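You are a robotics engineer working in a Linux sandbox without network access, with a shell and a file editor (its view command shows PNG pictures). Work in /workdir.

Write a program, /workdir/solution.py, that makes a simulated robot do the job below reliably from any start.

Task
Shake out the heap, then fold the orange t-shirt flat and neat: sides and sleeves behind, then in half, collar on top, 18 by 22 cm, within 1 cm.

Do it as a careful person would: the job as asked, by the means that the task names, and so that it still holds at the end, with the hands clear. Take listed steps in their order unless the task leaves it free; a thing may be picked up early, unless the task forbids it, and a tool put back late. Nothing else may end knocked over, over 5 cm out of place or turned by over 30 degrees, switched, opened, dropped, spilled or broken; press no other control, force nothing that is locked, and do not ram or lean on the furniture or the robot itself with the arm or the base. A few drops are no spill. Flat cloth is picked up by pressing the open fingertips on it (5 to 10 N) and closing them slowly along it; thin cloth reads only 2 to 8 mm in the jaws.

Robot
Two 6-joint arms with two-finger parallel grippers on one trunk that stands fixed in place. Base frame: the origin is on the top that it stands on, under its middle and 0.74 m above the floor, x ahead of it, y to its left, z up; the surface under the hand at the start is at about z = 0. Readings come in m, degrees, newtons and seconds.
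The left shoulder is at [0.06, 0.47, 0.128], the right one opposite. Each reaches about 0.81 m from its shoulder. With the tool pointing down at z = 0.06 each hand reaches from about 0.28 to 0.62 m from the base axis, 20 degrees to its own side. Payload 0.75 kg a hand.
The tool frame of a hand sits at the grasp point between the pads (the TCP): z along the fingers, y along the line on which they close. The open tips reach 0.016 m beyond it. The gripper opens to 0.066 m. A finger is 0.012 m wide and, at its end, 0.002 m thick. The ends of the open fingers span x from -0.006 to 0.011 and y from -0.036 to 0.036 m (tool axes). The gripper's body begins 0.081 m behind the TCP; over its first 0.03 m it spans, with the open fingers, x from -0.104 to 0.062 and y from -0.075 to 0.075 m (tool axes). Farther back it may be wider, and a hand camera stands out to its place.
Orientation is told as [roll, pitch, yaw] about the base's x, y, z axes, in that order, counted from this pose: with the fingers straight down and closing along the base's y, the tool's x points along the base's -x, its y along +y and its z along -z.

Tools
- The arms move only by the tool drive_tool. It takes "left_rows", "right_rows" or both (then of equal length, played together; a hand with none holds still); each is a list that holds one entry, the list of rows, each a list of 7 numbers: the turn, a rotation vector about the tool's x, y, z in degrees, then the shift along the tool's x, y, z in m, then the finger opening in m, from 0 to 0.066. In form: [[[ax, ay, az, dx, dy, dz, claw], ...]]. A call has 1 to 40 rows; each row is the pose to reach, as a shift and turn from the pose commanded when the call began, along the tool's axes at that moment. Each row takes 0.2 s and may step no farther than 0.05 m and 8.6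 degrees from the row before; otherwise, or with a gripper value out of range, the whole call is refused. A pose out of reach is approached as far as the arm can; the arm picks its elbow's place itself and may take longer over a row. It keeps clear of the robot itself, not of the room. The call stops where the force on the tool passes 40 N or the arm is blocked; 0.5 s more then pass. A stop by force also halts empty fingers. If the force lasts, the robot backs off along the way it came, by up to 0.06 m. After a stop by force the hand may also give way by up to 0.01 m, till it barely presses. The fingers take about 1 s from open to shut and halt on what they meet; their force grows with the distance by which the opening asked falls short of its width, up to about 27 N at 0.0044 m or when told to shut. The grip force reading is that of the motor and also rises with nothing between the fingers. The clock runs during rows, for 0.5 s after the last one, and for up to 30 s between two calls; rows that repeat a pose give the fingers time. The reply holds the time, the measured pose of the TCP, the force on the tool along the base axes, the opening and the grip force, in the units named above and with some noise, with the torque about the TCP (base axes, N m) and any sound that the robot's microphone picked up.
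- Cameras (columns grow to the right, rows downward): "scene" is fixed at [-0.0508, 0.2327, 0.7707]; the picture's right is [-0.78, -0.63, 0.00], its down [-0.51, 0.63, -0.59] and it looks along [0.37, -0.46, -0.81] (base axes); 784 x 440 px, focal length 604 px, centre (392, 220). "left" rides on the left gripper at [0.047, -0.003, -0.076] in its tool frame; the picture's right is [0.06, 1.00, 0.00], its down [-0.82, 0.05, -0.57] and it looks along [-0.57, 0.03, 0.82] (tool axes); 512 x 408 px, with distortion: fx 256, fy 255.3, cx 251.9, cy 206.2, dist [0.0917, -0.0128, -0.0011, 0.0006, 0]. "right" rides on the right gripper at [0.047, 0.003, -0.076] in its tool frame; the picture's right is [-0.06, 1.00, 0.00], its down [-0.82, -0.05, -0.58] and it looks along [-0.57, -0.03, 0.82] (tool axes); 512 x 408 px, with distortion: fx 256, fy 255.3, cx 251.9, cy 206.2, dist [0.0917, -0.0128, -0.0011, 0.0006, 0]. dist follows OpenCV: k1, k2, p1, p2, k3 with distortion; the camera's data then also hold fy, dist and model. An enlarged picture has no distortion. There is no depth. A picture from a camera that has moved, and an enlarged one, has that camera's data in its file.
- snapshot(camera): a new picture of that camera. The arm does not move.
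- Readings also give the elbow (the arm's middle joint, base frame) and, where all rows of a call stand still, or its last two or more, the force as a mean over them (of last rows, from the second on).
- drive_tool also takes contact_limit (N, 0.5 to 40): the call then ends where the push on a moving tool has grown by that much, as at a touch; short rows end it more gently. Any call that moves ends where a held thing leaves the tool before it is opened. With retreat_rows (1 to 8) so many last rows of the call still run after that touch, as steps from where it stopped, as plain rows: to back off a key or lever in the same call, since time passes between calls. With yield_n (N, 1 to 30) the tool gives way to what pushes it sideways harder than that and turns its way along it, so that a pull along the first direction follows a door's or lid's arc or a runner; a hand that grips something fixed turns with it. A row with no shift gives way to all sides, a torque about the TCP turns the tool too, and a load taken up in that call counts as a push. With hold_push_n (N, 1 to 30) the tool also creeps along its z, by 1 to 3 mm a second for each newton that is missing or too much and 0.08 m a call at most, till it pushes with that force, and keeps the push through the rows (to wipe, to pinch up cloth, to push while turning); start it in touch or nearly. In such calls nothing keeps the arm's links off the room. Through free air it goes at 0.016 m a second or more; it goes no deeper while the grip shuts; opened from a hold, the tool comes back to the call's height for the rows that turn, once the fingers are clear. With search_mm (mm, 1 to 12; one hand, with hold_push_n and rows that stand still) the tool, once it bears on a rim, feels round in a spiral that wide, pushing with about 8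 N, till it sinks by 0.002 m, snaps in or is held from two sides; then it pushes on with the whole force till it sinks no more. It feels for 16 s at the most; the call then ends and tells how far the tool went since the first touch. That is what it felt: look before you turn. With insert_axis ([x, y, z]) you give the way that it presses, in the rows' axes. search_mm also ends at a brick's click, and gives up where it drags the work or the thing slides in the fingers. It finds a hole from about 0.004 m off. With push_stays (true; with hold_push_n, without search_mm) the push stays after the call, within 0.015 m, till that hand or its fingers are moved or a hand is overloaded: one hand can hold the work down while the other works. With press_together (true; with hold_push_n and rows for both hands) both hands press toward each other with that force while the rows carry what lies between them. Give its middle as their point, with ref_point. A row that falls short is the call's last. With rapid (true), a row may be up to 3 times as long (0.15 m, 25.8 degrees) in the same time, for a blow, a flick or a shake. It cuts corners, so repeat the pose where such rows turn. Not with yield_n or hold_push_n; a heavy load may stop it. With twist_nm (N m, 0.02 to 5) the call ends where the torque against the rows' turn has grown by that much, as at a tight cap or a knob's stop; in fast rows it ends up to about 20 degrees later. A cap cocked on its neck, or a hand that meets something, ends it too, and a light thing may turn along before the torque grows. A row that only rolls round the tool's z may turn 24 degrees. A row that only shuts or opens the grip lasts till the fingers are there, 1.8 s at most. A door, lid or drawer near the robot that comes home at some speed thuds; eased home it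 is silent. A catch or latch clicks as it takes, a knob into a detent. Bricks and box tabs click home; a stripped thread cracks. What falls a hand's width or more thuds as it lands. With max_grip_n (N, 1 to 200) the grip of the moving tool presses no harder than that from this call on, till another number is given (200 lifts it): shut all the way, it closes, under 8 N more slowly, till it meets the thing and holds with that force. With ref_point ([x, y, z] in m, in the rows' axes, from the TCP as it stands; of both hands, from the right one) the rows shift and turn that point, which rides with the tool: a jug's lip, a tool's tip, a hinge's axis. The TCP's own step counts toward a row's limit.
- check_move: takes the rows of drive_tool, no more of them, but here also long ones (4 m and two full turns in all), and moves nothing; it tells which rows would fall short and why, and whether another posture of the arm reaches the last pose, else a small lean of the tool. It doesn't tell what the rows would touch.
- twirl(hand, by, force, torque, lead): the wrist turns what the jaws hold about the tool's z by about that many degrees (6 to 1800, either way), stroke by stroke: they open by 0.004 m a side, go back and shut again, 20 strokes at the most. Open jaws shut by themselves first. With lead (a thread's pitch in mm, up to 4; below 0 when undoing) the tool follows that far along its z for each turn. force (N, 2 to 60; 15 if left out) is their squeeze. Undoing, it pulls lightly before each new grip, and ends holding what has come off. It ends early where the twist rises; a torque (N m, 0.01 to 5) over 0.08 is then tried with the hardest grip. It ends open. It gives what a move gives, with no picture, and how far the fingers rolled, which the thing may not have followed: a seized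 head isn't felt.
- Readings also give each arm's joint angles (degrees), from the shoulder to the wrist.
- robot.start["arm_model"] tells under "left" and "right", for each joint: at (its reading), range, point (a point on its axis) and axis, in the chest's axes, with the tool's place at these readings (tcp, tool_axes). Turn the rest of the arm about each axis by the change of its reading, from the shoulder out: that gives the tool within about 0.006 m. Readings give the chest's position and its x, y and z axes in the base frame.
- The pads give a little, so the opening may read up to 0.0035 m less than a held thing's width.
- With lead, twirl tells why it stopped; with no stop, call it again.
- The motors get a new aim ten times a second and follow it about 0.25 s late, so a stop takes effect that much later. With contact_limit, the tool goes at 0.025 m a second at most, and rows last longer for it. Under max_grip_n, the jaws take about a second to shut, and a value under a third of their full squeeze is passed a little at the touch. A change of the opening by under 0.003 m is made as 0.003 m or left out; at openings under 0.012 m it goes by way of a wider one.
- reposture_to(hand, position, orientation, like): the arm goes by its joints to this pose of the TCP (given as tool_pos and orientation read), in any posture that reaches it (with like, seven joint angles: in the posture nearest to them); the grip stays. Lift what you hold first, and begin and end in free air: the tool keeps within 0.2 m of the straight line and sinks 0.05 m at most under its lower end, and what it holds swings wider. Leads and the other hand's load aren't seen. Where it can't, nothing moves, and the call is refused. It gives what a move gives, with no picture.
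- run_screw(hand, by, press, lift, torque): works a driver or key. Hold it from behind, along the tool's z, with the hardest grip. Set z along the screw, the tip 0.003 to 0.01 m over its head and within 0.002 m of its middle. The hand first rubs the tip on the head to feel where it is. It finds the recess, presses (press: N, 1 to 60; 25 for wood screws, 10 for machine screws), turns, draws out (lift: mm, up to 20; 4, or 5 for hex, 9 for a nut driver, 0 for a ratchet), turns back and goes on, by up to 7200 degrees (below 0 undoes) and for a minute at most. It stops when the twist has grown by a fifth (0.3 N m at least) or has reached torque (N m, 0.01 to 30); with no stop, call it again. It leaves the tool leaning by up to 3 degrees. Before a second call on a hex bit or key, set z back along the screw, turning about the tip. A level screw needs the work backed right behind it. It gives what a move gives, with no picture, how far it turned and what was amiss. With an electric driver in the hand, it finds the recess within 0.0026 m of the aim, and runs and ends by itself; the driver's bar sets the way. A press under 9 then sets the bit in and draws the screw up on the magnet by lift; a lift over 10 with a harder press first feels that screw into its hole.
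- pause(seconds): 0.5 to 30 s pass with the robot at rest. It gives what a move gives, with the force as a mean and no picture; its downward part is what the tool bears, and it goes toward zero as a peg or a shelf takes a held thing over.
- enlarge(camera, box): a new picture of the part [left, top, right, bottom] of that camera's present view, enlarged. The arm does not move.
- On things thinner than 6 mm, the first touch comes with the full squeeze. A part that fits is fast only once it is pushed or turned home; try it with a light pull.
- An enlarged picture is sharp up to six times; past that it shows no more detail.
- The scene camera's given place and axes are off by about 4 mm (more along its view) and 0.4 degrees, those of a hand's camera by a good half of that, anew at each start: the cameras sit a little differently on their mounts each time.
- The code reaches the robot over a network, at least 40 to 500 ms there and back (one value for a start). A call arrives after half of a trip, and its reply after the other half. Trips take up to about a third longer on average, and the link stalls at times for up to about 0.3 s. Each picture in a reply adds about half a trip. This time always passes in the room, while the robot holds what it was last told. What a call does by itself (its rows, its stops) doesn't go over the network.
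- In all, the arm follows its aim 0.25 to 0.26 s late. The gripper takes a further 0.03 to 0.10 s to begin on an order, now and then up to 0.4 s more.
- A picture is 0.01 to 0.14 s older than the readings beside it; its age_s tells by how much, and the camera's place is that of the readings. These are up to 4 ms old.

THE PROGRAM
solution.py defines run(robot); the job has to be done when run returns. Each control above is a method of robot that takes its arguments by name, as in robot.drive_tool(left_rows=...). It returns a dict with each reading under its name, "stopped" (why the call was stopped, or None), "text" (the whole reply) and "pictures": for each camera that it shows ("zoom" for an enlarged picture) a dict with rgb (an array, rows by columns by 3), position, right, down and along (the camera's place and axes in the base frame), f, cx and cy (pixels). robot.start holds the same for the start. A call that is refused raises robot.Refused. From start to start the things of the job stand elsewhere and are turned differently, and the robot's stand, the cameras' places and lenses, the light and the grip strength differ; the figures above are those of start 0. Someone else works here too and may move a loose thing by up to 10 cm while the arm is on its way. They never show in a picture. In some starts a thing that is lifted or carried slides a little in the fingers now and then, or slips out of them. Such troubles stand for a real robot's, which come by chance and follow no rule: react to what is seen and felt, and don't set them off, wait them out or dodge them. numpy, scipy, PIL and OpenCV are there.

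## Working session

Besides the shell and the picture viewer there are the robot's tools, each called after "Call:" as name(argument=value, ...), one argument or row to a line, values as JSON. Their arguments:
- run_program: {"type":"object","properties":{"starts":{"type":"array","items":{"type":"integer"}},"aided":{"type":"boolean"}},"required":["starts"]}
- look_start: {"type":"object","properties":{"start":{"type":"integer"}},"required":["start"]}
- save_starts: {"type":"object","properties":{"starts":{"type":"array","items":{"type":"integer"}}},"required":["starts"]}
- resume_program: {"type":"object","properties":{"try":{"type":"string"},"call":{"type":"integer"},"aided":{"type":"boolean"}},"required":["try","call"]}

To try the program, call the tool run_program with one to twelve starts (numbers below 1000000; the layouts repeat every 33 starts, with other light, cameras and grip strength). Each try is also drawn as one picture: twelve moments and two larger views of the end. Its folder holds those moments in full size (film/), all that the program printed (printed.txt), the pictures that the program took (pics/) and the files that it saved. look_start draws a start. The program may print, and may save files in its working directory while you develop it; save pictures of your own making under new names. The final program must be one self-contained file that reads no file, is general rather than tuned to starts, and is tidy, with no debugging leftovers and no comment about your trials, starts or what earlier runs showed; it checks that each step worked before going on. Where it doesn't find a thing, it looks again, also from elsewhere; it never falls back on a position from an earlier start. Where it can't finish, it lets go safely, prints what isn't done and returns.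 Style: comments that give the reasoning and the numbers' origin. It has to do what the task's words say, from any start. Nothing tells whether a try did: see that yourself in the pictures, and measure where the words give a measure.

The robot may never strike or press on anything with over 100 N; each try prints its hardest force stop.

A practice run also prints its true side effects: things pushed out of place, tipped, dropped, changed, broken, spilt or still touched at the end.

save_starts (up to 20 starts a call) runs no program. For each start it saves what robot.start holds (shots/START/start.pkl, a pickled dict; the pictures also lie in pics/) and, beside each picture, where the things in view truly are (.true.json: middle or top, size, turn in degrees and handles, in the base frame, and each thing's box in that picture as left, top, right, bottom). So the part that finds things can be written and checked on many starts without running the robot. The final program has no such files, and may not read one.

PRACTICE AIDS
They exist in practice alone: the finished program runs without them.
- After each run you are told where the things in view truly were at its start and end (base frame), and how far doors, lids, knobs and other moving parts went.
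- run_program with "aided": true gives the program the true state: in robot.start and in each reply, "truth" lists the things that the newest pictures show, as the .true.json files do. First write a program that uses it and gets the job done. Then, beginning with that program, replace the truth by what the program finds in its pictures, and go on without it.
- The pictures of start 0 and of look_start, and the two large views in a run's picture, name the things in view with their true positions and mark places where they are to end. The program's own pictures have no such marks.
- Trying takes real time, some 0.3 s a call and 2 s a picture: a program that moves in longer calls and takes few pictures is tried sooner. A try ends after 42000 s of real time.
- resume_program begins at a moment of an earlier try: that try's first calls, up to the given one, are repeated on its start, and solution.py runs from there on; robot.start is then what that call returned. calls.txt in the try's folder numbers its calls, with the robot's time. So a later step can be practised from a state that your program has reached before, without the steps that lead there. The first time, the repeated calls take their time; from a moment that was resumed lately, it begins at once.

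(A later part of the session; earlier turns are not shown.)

```bash
cd /workdir && ls && ls src dev && wc -l src/*.py dev/harness.py dev/x8.py && cat dev/mk.sh && ls runs | tail -20
```

```text
dev
pics
runs
shots
solution.py
src
start0
dev:
ba0.py
ba1.py
ba2.py
base0.py
brief.sh
dry.py
flap.py
hall.py
harness.py
height.py
kin.py
lib.py
mk.sh
mont.py
offs.py
scores.py
segall.py
segcmp.py
steps.py
views.py
vis.py
x1.py
x2.py
x3.py
x4.py
x5.py
x6.py
x7.py
x8.py
zoom.py

src:
a_kin.py
b_cal.py
c_move.py
d_see.py
e_eyes.py
f_shape.py
g_work.py
  130 src/a_kin.py
  268 src/b_cal.py
  151 src/c_move.py
  141 src/d_see.py
   38 src/e_eyes.py
  111 src/f_shape.py
  140 src/g_work.py
   67 dev/harness.py
   42 dev/x8.py
 1088 total
#!/bin/bash
# usage: mk.sh experiment.py  -> solution.py = src + harness + experiment
cd /workdir; (echo "import os; os.environ['OPENBLAS_NUM_THREADS']='1'"; cat src/*.py dev/harness.py "$@") > solution.py; python3 -c "import solution"
017_start2
017_start3
017_start4
017_start5
017_start6
017_start7
017_start8
017_start9
018_start0
018_start1
018_start10
018_start11
018_start2
018_start3
018_start4
018_start5
018_start6
018_start7
018_start8
018_start9
```

```bash
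cd /workdir && cat src/a_kin.py src/b_cal.py src/c_move.py
```

```text
import copy

import cv2
import numpy as np
from scipy import ndimage, optimize

SIDES = ("left", "right")
SIGN = {"left": 1.0, "right": -1.0}       # the side of the base's y axis that an arm stands on
JOINTS = [0, 1, 3, 4, 5, 6]               # the third of the seven listed joints is a dummy
TIP = 0.016                               # the fingertips reach this far beyond the TCP
WIDE = 0.066                              # the fingers' full opening
UP = np.array([0.0, 0.0, 1.0])


class Unfinished(Exception):
    """The job cannot be taken further; the text says what is missing."""


# ---------------------------------------------------------------- geometry

def unit(v):
    v = np.asarray(v, float)
    return v / max(np.linalg.norm(v), 1e-12)


def rotation(vector):
    return cv2.Rodrigues(np.asarray(vector, float))[0]


def rotation_vector(R):
    return cv2.Rodrigues(np.ascontiguousarray(R))[0].ravel()


def pose(position, R):
    T = np.eye(4)
    T[:3, :3], T[:3, 3] = R, position
    return T


def attitude(roll, pitch, yaw):
    """Tool axes for an orientation as the robot tells it, in degrees."""
    a, b, c = np.radians([roll, pitch, yaw])
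    return rotation([0, 0, c]) @ rotation([0, b, 0]) @ rotation([a, 0, 0]) @ np.diag([-1.0, 1.0, -1.0])


def gap(A, B):
    """Distance (m) and angle (degrees) between two poses."""
    turn = rotation_vector(A[:3, :3].T @ B[:3, :3])
    return np.linalg.norm(A[:3, 3] - B[:3, 3]), np.degrees(np.linalg.norm(turn))


def between(A, B, share):
    """A pose on the way from A to B, with the fingertips on a straight line."""
    R = A[:3, :3] @ rotation(share * rotation_vector(A[:3, :3].T @ B[:3, :3]))
    return pose(tips(A) + share * (tips(B) - tips(A)) - TIP * R[:, 2], R)


def tips(T):
    return T[:3, 3] + TIP * T[:3, 2]


def shifted(T, by):
    return pose(T[:3, 3] + by, T[:3, :3])


class Arm:
    """One arm's kinematics from robot.start. Joint angles are in radians.

    `offset` is what the true joint angles have beyond the readings; Calibration finds it.
    """

    def __init__(self, start, side):
        model, chest = start["arm_model"][side], np.array(start["chest position"])
        self.rest = np.radians(model["at"])[JOINTS]
        self.points = np.array(model["point"])[JOINTS] + chest
        self.axes = np.array([unit(a) for a in np.array(model["axis"])[JOINTS]])
        u, _, vt = np.linalg.svd(np.array(model["tool_axes"]).T)
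        self.tool = pose(np.array(model["tcp"]) + chest, u @ vt)
        self.shoulder = self.points[1]
        self.offset = np.zeros(6)
        # Keep 3 degrees off the joints' ends, and the elbow at 28 degrees or more:
        # it is straight at 11, where a small step of the tool needs a large one of the joints.
        self.low, self.high = np.radians(np.array(model["range"])[JOINTS] + [3.0, -3.0]).T
        self.low[2] = np.radians(28.0)

    def chain(self, q):
        """The tool's pose, and each joint's point and axis."""
        T, points, axes = np.eye(4), np.empty((6, 3)), np.empty((6, 3))
        for j in range(6):
            points[j] = T[:3, :3] @ self.points[j] + T[:3, 3]
            axes[j] = T[:3, :3] @ self.axes[j]
            R = rotation(self.axes[j] * (q[j] - self.rest[j]))
            T = T @ pose(self.points[j] - R @ self.points[j], R)
        return T @ self.tool, points, axes

    def read_pose(self, q):
        return self.chain(q)[0]

    def true_pose(self, q):
        return self.chain(q + self.offset)[0]

    def solve(self, goal, q, true=True):
        """Joint readings near q that put the fingertips where goal has them, or None.

        Where a joint is at its end the tool leans instead, by choice about the line on which the
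        jaws close, as that keeps both tips level.
        """
        offset, q = self.offset if true else 0.0, np.clip(q, self.low, self.high)
        W = goal[:3, :3] @ np.diag([0.02, 0.005, 0.02]) @ goal[:3, :3].T
        for _ in range(30):
            T, points, axes = self.chain(q + offset)
            error = np.r_[tips(goal) - tips(T), W @ rotation_vector(goal[:3, :3] @ T[:3, :3].T)]
            J = np.vstack([np.cross(axes, tips(T) - points).T, W @ axes.T])
            step = np.linalg.solve(J.T @ J + 1e-6 * np.eye(6), J.T @ error)
            bounds = np.maximum(self.low - q, -0.25), np.minimum(self.high - q, 0.25)
            if (step < bounds[0]).any() or (step > bounds[1]).any():
                step = optimize.lsq_linear(1e3 * J, 1e3 * error, bounds, method="bvls").x
            if np.abs(step).max() < 3e-4:
                break
            q = q + step
        return q if np.linalg.norm(error[:3]) < 0.002 else None

    def reach(self, goal, true=True):
        """Joint readings for goal in the usual posture (elbow up, wrist bent down), or None."""
        out = goal[:2, 3] - self.shoulder[:2]
        handed = -np.sign(self.axes[0][2])            # 1 where the waist turns clockwise
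        waist = -handed * np.arctan2(out[1], out[0])
        yaw = np.arctan2(-goal[0, 1], goal[1, 1])
        roll = (waist + handed * yaw + np.pi) % (2 * np.pi) - np.pi
        return self.solve(goal, np.clip([waist, 0.2, 1.4, 0.0, 1.3, roll], self.low, self.high), true)


# ---------------------------------------------------------------- pictures

class Grid:
    """A map of the table top: rows run along -x, columns along -y."""

    def __init__(self, cell, x=(0.03, 0.63), y=(-0.42, 0.42)):
        self.cell, self.corner = cell, np.array([x[1], y[1]])
        self.shape = (round((x[1] - x[0]) / cell), round((y[1] - y[0]) / cell))
        self.xy = self.place(np.moveaxis(np.indices(self.shape), 0, -1))

    def place(self, index):
        return self.corner - self.cell * np.asarray(index, float)

    def index(self, xy):
        return (self.corner - np.asarray(xy, float)) / self.cell

    def at(self, image, xy):
        index = np.moveaxis(self.index(xy), -1, 0)
        return ndimage.map_coordinates(image.astype(np.float32), index.reshape(2, -1), order=1).reshape(index.shape[1:])


def disc(radius):
    size = 2 * max(1, round(radius)) + 1
    return cv2.getStructuringElement(cv2.MORPH_ELLIPSE, (size, size))


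def blur(image, sigma, weight=None):
    if weight is None:
        return cv2.GaussianBlur(image.astype(np.float32), (0, 0), sigma)
    return blur(image * weight, sigma) / (blur(weight, sigma) + 1e-6)


class View:
    """One picture, with its camera's place as read and as calibrated."""

    def __init__(self, camera, picture, q=None):
        self.camera, self.q = camera, q
        self.rgb = np.ascontiguousarray(picture["rgb"], np.uint8)
        self.focal = np.array([picture["f"], picture.get("fy", picture["f"])])
        self.centre = np.array([picture["cx"], picture["cy"]])
        self.dist = np.array(picture["dist"] if picture.get("dist") is not None else np.zeros(5), float)
        u, _, vt = np.linalg.svd(np.array([picture[k] for k in ("right", "down", "along")]).T)
        self.read = pose(picture["position"], u @ vt)
        self.true = self.read.copy()
        self.own = np.zeros(6)                  # this view's small turn and shift beyond the arm's offsets
        self.clear = np.ones(self.rgb.shape[:2], np.uint8)

    def mask_fingers(self, tool, opening=WIDE):
        """Each open finger covers a wedge from its tip down to a corner of the picture."""
        for side in (-1, 1):
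            tip = self.pixel(tool[:3, :3] @ [0.008, side * (opening / 2 - 0.004), TIP + 0.003] + tool[:3, 3], self.read)
            wedge = np.array([[0, -8], [300, 12], [300, 400], [105, 400], [-3, 30]]) * [side, 1] + tip
            cv2.fillPoly(self.clear, [np.round(wedge).astype(np.int32)], 0)

    def pixel(self, points, T=None):
        T = self.true if T is None else T
        local = (np.asarray(points, np.float32) - T[:3, 3].astype(np.float32)) @ T[:3, :3].astype(np.float32)
        depth = np.maximum(local[..., 2], 1e-3)
        x, y = np.clip(local[..., 0] / depth, -1.5, 1.5), np.clip(local[..., 1] / depth, -1.5, 1.5)
        k1, k2, p1, p2, k3 = self.dist.astype(np.float32)
        r2 = x * x + y * y
        bend = 1 + r2 * (k1 + r2 * (k2 + r2 * k3))
        bent = np.stack([x * bend + 2 * p1 * x * y + p2 * (r2 + 2 * x * x),
                         y * bend + p1 * (r2 + 2 * y * y) + 2 * p2 * x * y], -1)
        return (self.centre - 0.5 + self.focal * bent).astype(np.float32)

    def rays(self, points):
        """Directions, in the camera's axes, in which it sees these points."""
        return (points - self.true[:3, 3]) @ self.true[:3, :3]

    def on_table(self, grid, height=0.0):
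        """The picture laid on the map at that height (one or one a cell), and where it is usable."""
        uv = self.pixel(np.dstack([grid.xy, np.broadcast_to(height, grid.shape)]))
        rgb = cv2.remap(self.rgb, uv, None, cv2.INTER_LINEAR, borderMode=cv2.BORDER_REPLICATE)
        return rgb.astype(np.float32), cv2.remap(self.clear, uv, None, cv2.INTER_NEAREST) > 0


def redness(rgb):
    """log(red / blue): about 0.7 on the wood, 1.2 on the shirt and 0 on the robot."""
    return np.log((rgb[..., 0] + 3) / (rgb[..., 2] + 3))


def texture(rgb, usable, cell):
    """Detail between 1.5 and 6 mm (weave, grain, crumbs, seams) at an even contrast."""
    robot = (blur(redness(rgb), 1.0) < 0.25) & (rgb[..., 1] < 215)
    robot = cv2.morphologyEx(robot.astype(np.uint8), cv2.MORPH_OPEN, disc(0.004 / cell))
    weight = cv2.erode((usable & (robot == 0)).astype(np.uint8), disc(0.005 / cell)).astype(np.float32)
    light = np.log(rgb[..., 1] + 10)
    fine = max(0.0013, 0.8 * cell) / cell
    detail = blur(light, fine, weight) - blur(light, 4 * fine, weight)
    return weight * detail / np.sqrt(blur(detail ** 2, 5 * fine, weight) + 0.004 ** 2), weight


def orange_blob(view, grid):
    """The largest patch that is clearly redder than the wood round it, or None."""
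    rgb, usable = view.on_table(grid)
    red = blur(redness(rgb), 1.0)
    usable = usable & (red > 0.1)
    if usable.sum() * grid.cell ** 2 < 0.05:
        return None
    terms = np.dstack([np.ones(grid.shape), grid.xy, blur(np.log(rgb[..., 1] + 10), 0.03 / grid.cell, usable)])
    wood = usable
    for _ in range(4):
        over = red - terms @ np.linalg.lstsq(terms[wood], red[wood], rcond=None)[0]
        wood = usable & (over < 0.1) & (over > -0.2)
    blob = cv2.morphologyEx((usable & (over > 0.25)).astype(np.uint8), cv2.MORPH_OPEN, disc(1))
    labels, count = ndimage.label(cv2.morphologyEx(blob, cv2.MORPH_CLOSE, disc(0.02 / grid.cell)))
    if count == 0:
        return None
    blob = ndimage.binary_fill_holes(labels == 1 + np.argmax(np.bincount(labels.ravel())[1:]))
    return blob if blob.sum() * grid.cell ** 2 > 0.004 else None


# ---------------------------------------------------------------- calibration

class Calibration:
    """Finds the joints' offsets and the cameras' seats from pictures of the same table.

    The readings put a hand's camera up to 6 degrees wrong, or 5 cm on the table. A constant offset
    in each joint explains nearly all of it, and all views must agree on where the wood's grain lies.
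    Unknowns: for each hand 6 offsets and its camera's turn and shift; then the scene camera's.
    """

    FIRST = {"left": 0, "right": 12, "scene": 24}
    OWN = np.r_[np.radians([0.15] * 3), [0.0005] * 3]       # play that differs from view to view

    def __init__(self, arms):
        self.arms = arms
        # The spreads are the robot's stated errors. The joints that lift the arm can be off by
        # little, or the fingertips would be centimetres off rather than millimetres.
        hand = np.r_[np.radians([2.5, 1.0, 1.0, 5.0, 2.0, 3.0]), np.radians([0.2] * 3), [0.0016] * 3]
        scene = np.r_[np.radians([0.35] * 3), [0.004, 0.004, 0.008]]
        self.mean = np.zeros(30)
        self.information = np.diag(np.r_[hand, hand, scene] ** -2.0)

    def place(self, view, x=None):
        """Sets the view's true pose; returns how it turns and shifts with each unknown."""
        x = self.mean if x is None else x
        first, T, slope = self.FIRST[view.camera], view.read, np.zeros((6, 30))
        if view.camera != "scene":
            arm = self.arms[view.camera]
            tool, points, axes = arm.chain(view.q + x[first:first + 6])
            T = tool @ np.linalg.inv(arm.read_pose(view.q)) @ T
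            slope[:, first:first + 6] = np.vstack([axes.T, np.cross(axes, T[:3, 3] - points).T])
            first += 6
        slope[:3, first:first + 3] = slope[3:, first + 3:first + 6] = T[:3, :3]
        T = T @ pose(x[first + 3:first + 6], rotation(x[first:first + 3]))
        view.true = pose(T[:3, 3] + view.own[3:], rotation(view.own[:3]) @ T[:3, :3])
        return slope

    def adjust(self, views, matches, x):
        """Least squares, robust to wrong matches. Returns the unknowns and their information.

        A match is (view a, view b, rays in a, rays in b, height, its doubt, covariance on the map).
        """
        size = 30 + 6 * len(views)
        prior = np.zeros((size, size))
        prior[:30, :30] = self.information
        prior[30:, 30:] = np.diag(np.tile(self.OWN, len(views)) ** -2.0)
        for width in (6.0, 3.0, 2.0, 1.5, 1.5):
            slopes = np.zeros((len(views), 6, size))
            for k, view in enumerate(views):
                slopes[k, :, :30] = self.place(view, x)
                slopes[k, :, 30 + 6 * k:36 + 6 * k] = np.eye(6)
            H = prior.copy()
            g = prior @ np.concatenate([x - self.mean] + [view.own for view in views])
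            for a, b, rays_a, rays_b, height, doubt, covariance in matches:
                (spot_a, lean_a, J_a), (spot_b, lean_b, J_b) = (
                    self.footprint(views[a], rays_a, height), self.footprint(views[b], rays_b, height))
                parallax = (lean_a - lean_b) * doubt[:, None]
                W = np.linalg.inv(covariance + parallax[:, :, None] * parallax[:, None, :])
                miss, J = spot_a - spot_b, np.concatenate([J_a, -J_b], 2)
                W /= (1 + np.einsum("ni,nij,nj->n", miss, W, miss) / width ** 2)[:, None, None]
                both, JW = np.vstack([slopes[a], slopes[b]]), np.einsum("nik,nij->njk", J, W)
                H += both.T @ np.einsum("njk,njl->kl", JW, J) @ both
                g += both.T @ np.einsum("njk,nj->k", JW, miss)
            step = -np.linalg.solve(H, g)
            x = x + step[:30]
            for k, view in enumerate(views):
                view.own = view.own + step[30 + 6 * k:36 + 6 * k]
        for view in views:
            self.place(view, x)
        return x, np.linalg.inv(np.linalg.inv(H)[:30, :30])

    @staticmethod
    def footprint(view, rays, height):
        """Where rays meet a height, their lean, and how that spot moves with the camera."""
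        rays = rays @ view.true[:3, :3].T
        arm = rays * ((height - view.true[2, 3]) / rays[:, 2])[:, None]
        lean = rays[:, :2] / rays[:, 2:]
        flatten = np.concatenate([np.broadcast_to(np.eye(2), (len(rays), 2, 2)), -lean[:, :, None]], 2)
        return view.true[:2, 3] + arm[:, :2], lean, np.concatenate([np.cross(arm[:, None], flatten), flatten], 2)

    def blob_matches(self, views):
        """The heap's middle as one rough point that all views share, about 4 cm up."""
        grid, rays = Grid(0.004, (-0.02, 0.62)), {}
        for k, view in enumerate(views):
            blob = orange_blob(view, grid)
            if blob is not None and view.on_table(grid)[1][ndimage.binary_dilation(blob, iterations=2)].mean() > 0.97:
                rays[k] = view.rays(np.r_[grid.xy[blob].mean(0), 0.0][None])
        doubt = np.eye(2)[None] * 0.012 ** 2 * max(1, len(rays) / 2)
        return [(a, b, rays[a], rays[b], np.array([0.04]), np.array([0.01]), doubt) for a in rays for b in rays if a < b]

    def patch_matches(self, views, cell, search, cloth):
        """Matches patches of grain or weave between all pairs of views; cloth tells where that lies."""
        grid = Grid(cell, (0.04, 0.58))
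        maps = [texture(*view.on_table(grid), cell) for view in views]
        half, span = 11, round(search / cell)
        full = [cv2.blur(weight, (2 * half + 1,) * 2) for _, weight in maps]
        rim = half + span
        spots = np.mgrid[rim:grid.shape[0] - rim:2 * half, rim:grid.shape[1] - rim:2 * half].reshape(2, -1).T
        matches = []
        for a in range(len(views)):
            for b in range(a + 1, len(views)):
                found = []
                for r, c in spots[(full[a][tuple(spots.T)] > 0.95) & (full[b][tuple(spots.T)] > 0.8)]:
                    score = cv2.matchTemplate(maps[b][0][r - rim:r + rim + 1, c - rim:c + rim + 1],
                                              maps[a][0][r - half:r + half + 1, c - half:c + half + 1],
                                              cv2.TM_CCORR_NORMED)
                    peak = sharp_peak(score)
                    if peak is not None:
                        found.append((r, c, *(peak[0] - span), *peak[1].ravel()))
                if found:
                    found = np.array(found)
                    here, there = grid.place(found[:, :2]), grid.place(found[:, :2] + found[:, 2:4])
                    on_cloth = cloth(here) | cloth(there)
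                    matches.append((a, b, views[a].rays(np.c_[here, np.zeros(len(here))]),
                                    views[b].rays(np.c_[there, np.zeros(len(here))]),
                                    np.where(on_cloth, 0.008, 0.0), np.where(on_cloth, 0.03, 0.0003),
                                    found[:, 4:].reshape(-1, 2, 2) * cell ** 2 * len(views) / 2))
        return matches

    def update(self, views, first):
        """Registers the views of one look and keeps what they tell. Returns the number of matches."""
        x = self.mean
        for view in views:
            self.place(view)
        rough = self.blob_matches(views) if first else []
        if rough:
            x, _ = self.adjust(views, rough, x)
        levels = [(0.003, 0.036), (0.003, 0.018), (0.002, 0.010)] if first else []
        for cell, search in levels + [(0.0015, 0.006)]:
            grid = Grid(0.004)
            blobs = [blob for blob in (orange_blob(view, grid) for view in views) if blob is not None]
            near = cv2.dilate((sum(blobs, np.zeros(grid.shape)) >= 2).astype(np.uint8), disc(4))
            matches = self.patch_matches(views, cell, search, lambda xy: grid.at(near, xy) > 0.5)
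            x, information = self.adjust(views, matches + (rough if search > 0.015 else []), x)
        self.mean, self.information = x, information
        for side, arm in self.arms.items():
            arm.offset = x[self.FIRST[side]:self.FIRST[side] + 6].copy()
        return sum(len(match[2]) for match in matches)


def sharp_peak(score):
    """The best match to a fraction of a cell, with its covariance; grain fixes one direction only."""
    r, c = np.unravel_index(np.argmax(score), score.shape)
    if not (0 < r < len(score) - 1 and 0 < c < score.shape[1] - 1 and 0.45 < score[r, c] < 0.999):
        return None
    s = score[r - 1:r + 2, c - 1:c + 2].astype(float)
    mixed = (s[0, 2] + s[2, 0] - s[0, 0] - s[2, 2]) / 4
    a, d = 2 * s[1, 1] - s[0, 1] - s[2, 1] + 0.002, 2 * s[1, 1] - s[1, 0] - s[1, 2] + 0.002
    if a * d - mixed ** 2 < 1e-5:
        return None
    spread = np.array([[d, -mixed], [-mixed, a]]) / (a * d - mixed ** 2)
    shift = np.clip(spread @ [s[2, 1] - s[0, 1], s[1, 2] - s[1, 0]] / 2, -1, 1)
    return shift + [r, c], spread * 0.06 * (1.1 - s[1, 1]) + 0.02 * np.eye(2)


# ---------------------------------------------------------------- moving

FIRM = 0.0017                             # a pinch that reads less holds only the tip of a pleat


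class OutOfReach(Exception):
    """A planned path has a pose that an arm cannot take; nothing has moved."""


class Hands:
    """Both arms. Takes true poses, and keeps the joint angles last commanded, as rows start there."""

    def __init__(self, robot):
        self.robot, self.state = robot, robot.start
        self.arms = {side: Arm(robot.start, side) for side in SIDES}
        self.aim = {side: self.joints(side) for side in SIDES}
        self.opening = {side: WIDE for side in SIDES}

    def joints(self, side):
        return np.radians(self.state[f"{side}_joint angles"])[JOINTS]

    def read(self, side):
        return pose(self.state[f"{side}_tool_pos"], attitude(*self.state[f"{side}_orientation"]))

    def where(self, side):
        arm, q = self.arms[side], self.joints(side)
        return arm.true_pose(q) @ np.linalg.inv(arm.read_pose(q)) @ self.read(side)

    def aimed(self, side):
        return self.arms[side].true_pose(self.aim[side])

    def holds(self, side, least=0.0008):
        """Shut on nothing, the jaws read 0; a pinch of the shirt reads 2 mm or more."""
        return self.opening[side] == 0 and self.state[f"{side}_width"] > least

    def drive(self, paths, **options):
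        """Plays lists of (joint angles, opening). Returns False if they were cut short."""
        for first in range(0, len(next(iter(paths.values()))), 40):
            rows = {}
            for side, path in paths.items():
                arm, path = self.arms[side], path[first:first + 40]
                back = np.linalg.inv(arm.read_pose(self.aim[side]))
                steps = [(back @ arm.read_pose(q), opening) for q, opening in path]
                rows[f"{side}_rows"] = [[[*np.degrees(rotation_vector(T[:3, :3])).tolist(), *T[:3, 3].tolist(), float(opening)]
                                         for T, opening in steps]]
                self.aim[side], self.opening[side] = path[-1]
            self.state = self.robot.drive_tool(**rows, **options)
            if self.state["stopped"] or "as far as the arm can" in self.state["text"]:
                self.aim.update({side: self.joints(side) for side in paths})
                return False
        return True

    def lines(self, routes, pace=0.04, turn=8.0):
        """Rows along straight legs; routes has for each hand as many (pose, opening) as there are legs."""
        paths = {side: [] for side in routes}
        q = {side: self.aim[side] for side in routes}
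        for leg in zip(*routes.values()):
            legs = {side: (self.arms[side].true_pose(q[side]), *end) for side, end in zip(routes, leg)}
            count = max(1, max(int(np.ceil(max(np.divide(gap(A, B), (pace, turn))) - 0.01)) for A, B, _ in legs.values()))
            for k in range(count):
                ends = {side: self.arms[side].solve(between(A, B, (k + 1) / count), q[side]) for side, (A, B, _) in legs.items()}
                for side, steps in self.steps(q, ends, 1.15 * pace, turn + 0.3).items():
                    paths[side] += [(step, legs[side][2]) for step in steps]
                q = ends
        return paths

    def steps(self, starts, ends, pace, turn):
        """Even steps of the joints, as few as keep each row within that length and turn."""
        if any(q is None for q in ends.values()):
            raise OutOfReach()
        for count in range(1, 120):
            paths = {side: np.linspace(starts[side], q, count + 1) for side, q in ends.items()}
            poses = [[self.arms[side].read_pose(q) for q in path] for side, path in paths.items()]
            if all(np.less(gap(A, B), (pace, turn)).all() for path in poses for A, B in zip(path, path[1:])):
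                break
        return {side: path[1:] for side, path in paths.items()}

    def follow(self, routes, pace=0.04, turn=8.0, **options):
        return self.drive(self.lines(routes, pace, turn), **options)

    def travel(self, goals, opening=WIDE, true=True):
        """Through free air by the joints, which stay in range all the way; a last row lets them settle."""
        ends = {side: self.arms[side].reach(goal, true) for side, goal in goals.items()}
        paths = self.steps(self.aim, ends, 0.048, 8.3)
        return self.drive({side: [(q, opening) for q in (*path, path[-1])] for side, path in paths.items()})

    def nearest(self, side, goal):
        """The pose that the arm takes for goal, with whatever lean it needs."""
        q = self.arms[side].reach(goal)
        if q is None:
            raise OutOfReach()
        return self.arms[side].true_pose(q)

    def place(self, side, position, orientation):
        """Goes to a pose as read, whatever was commanded before."""
        q = self.arms[side].reach(pose(position, attitude(*orientation)), true=False)
        self.state = self.robot.reposture_to(hand=side, position=list(position), orientation=list(orientation),
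                                             like=np.insert(np.degrees(q), 2, 0.0).tolist())
        self.aim[side] = self.joints(side) if self.state["stopped"] else q

    def shut(self, goals, opening, slide):
        """Closes the jaws over a second while the tools slide; True if each then holds cloth well."""
        self.follow({side: [(shifted(T, share * np.r_[slide[side], 0.0]), (1 - share) * opening)
                            for share in (0.2, 0.4, 0.6, 0.8, 1.0, 1.0, 1.0)] for side, T in goals.items()}, max_grip_n=25)
        for _ in range(4):                      # the gripper is sometimes late
            if all(not self.holds(side) or self.state[f"{side}_finger_force"] > 6 for side in goals):
                break
            self.follow({side: [(self.aimed(side), 0.0)] * 2 for side in goals})
        return all(self.holds(side, FIRM) for side in goals)

    def let_go(self, sides, opening=0.035):
        """Opens only so far that the fingers push no cloth aside, then rises."""
        self.follow({side: [(self.aimed(side), opening)] for side in sides})
        self.follow({side: [(shifted(self.aimed(side), 0.09 * UP), opening)] for side in sides}, 0.03)

    def view(self, camera):
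        picture = self.robot.snapshot(camera=camera)["pictures"][camera]
        if camera == "scene":
            return View(camera, picture)
        view = View(camera, picture, self.joints(camera))
        view.mask_fingers(self.read(camera), self.state[f"{camera}_width"])
        return view


def across(v):
    """The level direction a quarter turn to the left of v."""
    return np.array([-v[1], v[0]])


def grip(xy, height, facing, lean=(0.0, 0.0)):
    """The tool's pose with the middle of its fingertips at that place and height.

    The camera looks toward facing, and the jaws close across that. The fingers point down, then
    lean toward the direction of lean by its length in degrees.
    """
    y = np.r_[across(unit(facing)), 0.0]
    R = rotation(np.radians([lean[1], -lean[0], 0.0])) @ np.array([np.cross(y, -UP), y, -UP]).T
    return pose(np.r_[xy, height] - TIP * R[:, 2], R)


def turned(v, degrees):
    return np.cos(np.radians(degrees)) * v + np.sin(np.radians(degrees)) * across(v)


def swing(a, b, height, landing, facing, leans, yaw=0.0):
    """Poses on an arc from a over to b, as a page is turned, going from one lean to the other."""
    shares = np.arange(1, 9) / 8
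    return [grip(a + (b - a) * (1 - np.cos(np.pi * t)) / 2, (1 - t) * 0.014 + t * landing + height * np.sin(np.pi * t),
                 turned(facing, t * yaw), (1 - t) * leans[0] + t * leans[1]) for t in shares]
```

```bash
cd /workdir && cat src/d_see.py src/e_eyes.py
```

```text
# ---------------------------------------------------------------- seeing the shirt

MAP = Grid(0.002, (0.03, 0.60), (-0.402, 0.402))
CLOTH = 0.004                             # the height of the shirt's edge over the table
POLE = 0.045                              # the radius of the trunk's foot


def grown(mask, metres):
    return cv2.dilate(mask.astype(np.uint8), disc(metres / MAP.cell)) > 0


def shrunk(mask, metres):
    return ~grown(~mask, metres)


def opened(mask, metres):
    """Without the parts narrower than twice that."""
    return grown(shrunk(mask, metres), metres)


def closed(mask, metres):
    """With the gaps narrower than twice that filled."""
    count = round(metres / MAP.cell) + 1
    return shrunk(grown(np.pad(mask, count), metres), metres)[count:-count, count:-count]


def largest(mask):
    labels, count = ndimage.label(mask)
    return labels == 1 + np.argmax(np.bincount(labels.ravel())[1:]) if count else mask


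def hull(mask):
    filled = np.zeros(mask.shape, np.uint8)
    if mask.any():
        cv2.fillConvexPoly(filled, cv2.convexHull(cv2.findNonZero(mask.astype(np.uint8))), 1)
    return filled > 0


def wood_levels(colour, free):
    """The wood's colour, carried on smoothly under the shirt; None if too little wood shows."""
    colour, free = colour[1::3, 1::3], free[1::3, 1::3]
    x, y = np.moveaxis(MAP.xy[1::3, 1::3] - [0.3, 0.0], -1, 0)
    terms = np.dstack([np.ones(x.shape), x, y, x * x, x * y, y * y])
    if free.sum() < 150:
        return None

    def trend(values, wood):
        return terms @ np.linalg.solve(terms[wood].T @ terms[wood] + np.diag([0, 0.1, 0.1, 0.02, 0.02, 0.02]),
                                       terms[wood].T @ values[wood])

    # The shirt has less blue than the wood, so the palest cells are wood.
    yellow = colour[..., 0]
    wood = free & (yellow < np.percentile(yellow[free], 20) + 0.13)
    for _ in range(4):
        over = yellow - trend(yellow, wood)
        wood = free & (over < 0.08) & (over > -0.25)
        if wood.sum() < 50:
            return None
    smooth = trend(colour, wood)
    smooth += blur((colour - smooth) * wood[..., None], 4) / (blur(wood, 4)[..., None] + 0.02)
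    return cv2.resize(smooth.astype(np.float32), MAP.shape[::-1])


def shirt_score(view, near, height=CLOTH):
    """For each cell 0 on wood, about 1 on the shirt and nan where hidden; and where it is white."""
    rgb, clear = view.on_table(MAP, height)
    r, g, b = np.moveaxis(blur(np.log(rgb + 3), 0.6), -1, 0)
    colour = np.dstack([g - b, r - g, g])
    grey = grown(shrunk(r - b < 0.2, 0.004), 0.010)
    wood = wood_levels(colour, clear & ~grey & ~near)
    if wood is None:
        return np.full(MAP.shape, np.nan, np.float32), np.zeros(MAP.shape, bool)
    yellow, red, light = np.moveaxis(colour - wood, -1, 0)
    # log(green / blue) is 0.33 higher on the shirt, less where glare pales both. In strong light
    # the shirt's red and green reach the picture's ceiling: it is then brighter and less red.
    blown = 1.3 * np.clip(-red, 0, 0.15) * np.clip(light / 0.08, 0, 1)
    blown += near * np.clip(light - 0.05, 0, 0.18) * np.clip((0.10 - red) / 0.06, 0, 1)
    score = (np.maximum(yellow, 0) + blown) / np.clip(0.9 * wood[..., 0], 0.2, 0.33)
    white = clear & (r - b < 0.3) & (yellow + red < -0.15) & (light > -0.05)
    return np.where(clear & ~grey, score, np.nan).astype(np.float32), white


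def relief(views):
    """The cloth's height in each cell: that at which the views agree best on its mottled weave."""
    heights, middle = np.arange(-0.002, 0.056, 0.002), 0.012
    maps = [np.dstack(texture(*view.on_table(MAP, middle), MAP.cell)) for view in views]
    agreement = []
    for height in heights:
        total, squares, count = np.zeros((3, *MAP.shape), np.float32)
        for view, layers in zip(views, maps):
            # From one height to another, a view's map grows about the spot under its camera.
            scale = (view.true[2, 3] - height) / (view.true[2, 3] - middle)
            warp = np.c_[scale * np.eye(2), (1 - scale) * MAP.index(view.true[:2, 3])[::-1]]
            detail, weight = cv2.split(cv2.warpAffine(layers, warp, MAP.shape[::-1]))
            total, squares, count = total + detail, squares + detail ** 2, count + weight
        agreement.append(blur((total ** 2 - squares) / np.maximum(count * (count - 1), 1), 0.005 / MAP.cell))
    weight = np.exp((np.array(agreement) - np.max(agreement, 0)) / 0.01)
    return cv2.medianBlur((np.tensordot(heights, weight, 1) / weight.sum(0)).astype(np.float32), 5)


def steepness(views):
    """How sharply the colour changes from cell to cell: under 0.03 on wood, over 0.05 at the shirt's rim."""
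    total, count = 0.0, 0.0
    for view in views:
        rgb, clear = view.on_table(MAP, CLOTH)
        r, g, b = np.moveaxis(blur(np.log(rgb + 3), 0.8), -1, 0)
        clear = shrunk(clear & ~shrunk(r - b < 0.2, 0.004), 0.008)
        total = total + clear * sum(np.hypot(*np.gradient(layer)) for layer in (g - b, r - g, 0.3 * g))
        count = count + clear
    return total / np.maximum(count, 1)


class Sight:
    """The shirt's footprint and height from several views.

    A single view smears what is high over the table behind it, so a cell counts as shirt only if
    two views in three show it so. The first round finds what the rim encloses; the second keeps
    that out of the wood's model, and looks for the shirt there alone.
    """

    def __init__(self, views):
        near, steep = np.zeros(MAP.shape, bool), steepness(views)
        rim = opened(steep > max(0.036, 1.5 * np.median(steep)), 0.002) & (np.linalg.norm(MAP.xy, axis=2) > POLE + 0.015)
        for _ in range(2):
            scores, white = map(np.array, zip(*(shirt_score(view, near) for view in views)))
            seen = np.isfinite(scores).sum(0)
            ranked = np.sort(np.nan_to_num(scores, nan=9.0), 0)
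            self.score = np.where(seen >= 2, np.take_along_axis(ranked, seen[None] // 3, 0)[0], 0.0)
            if not near.any():
                sure = largest(opened(self.score > 0.6, 0.004))
                near = opened(ndimage.binary_fill_holes(closed(rim | sure, 0.004)), 0.006)
                near = grown(ndimage.binary_propagation(sure & near, mask=near), 0.004)
        # A blurred edge lies where the score is half of what the cloth beside it has.
        level = np.clip(0.5 * cv2.dilate(blur(self.score, 1.0), disc(0.008 / MAP.cell)), 0.22, 0.6)
        cloth = largest(closed(opened(near & (self.score > level), 0.004), 0.006))
        self.white = opened(white.sum(0) >= np.maximum(2, seen), 0.004) & near & closed(cloth, 0.05)
        self.mask = ndimage.binary_fill_holes(cloth | (grown(self.white, 0.012) & closed(cloth, 0.05)))
        self.near, self.area = near, self.mask.sum() * MAP.cell ** 2
        self.height = relief(views) * self.mask


class Eyes:
    """Surveys of the table with both hands' cameras and the scene camera."""

    # Places and orientations of the left hand, mirrored for the right: as high as the wrist's range
    # allows, and such that the fingers hide another part of the table each time.
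    STANDS = [((0.20, 0.30, 0.355), (0, 6, -70)), ((0.20, 0.14, 0.38), (-20, 12, 0)),
              ((0.33, 0.13, 0.31), (-15, 10, 0)), ((0.42, 0.17, 0.27), (0, 0, -115))]

    def __init__(self, hands):
        self.hands, self.calibration, self.calibrated = hands, Calibration(hands.arms), False

    def stand(self, number, side):
        position, orientation = self.STANDS[number]
        return np.multiply(position, (1, SIGN[side], 1)), np.multiply(orientation, (SIGN[side], 1, SIGN[side]))

    def go(self, number):
        goals = {side: self.stand(number, side) for side in SIDES}
        self.hands.travel({side: pose(p, attitude(*o)) for side, (p, o) in goals.items()}, true=False)

    def look(self):
        views = []
        for number in range(len(self.STANDS)):
            self.go(number)
            views += [self.hands.view(camera) for camera in SIDES + ("scene",) * (number == 0)]
        self.matches = self.calibration.update(views, not self.calibrated)
        self.calibrated, self.views, self.sight = True, views, Sight(views)
        return self.sight

    def moved(self):
        """How far the shirt's outline has shifted in the scene camera since the last look, roughly."""
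        then, now = next(view for view in self.views if view.camera == "scene"), self.hands.view("scene")
        now.true, near = then.true, grown(hull(self.sight.mask), 0.03)
        old, new = (shirt_score(view, near)[0] for view in (then, now))
        changed = grown(shrunk((old > 0.6) & (new < 0.25) | (old < 0.15) & (new > 0.7), 0.002), 0.002) & near
        rim = self.sight.mask & ~shrunk(self.sight.mask, MAP.cell) & np.isfinite(old + new)
        return MAP.cell * changed.sum() / max(rim.sum(), 100)
```

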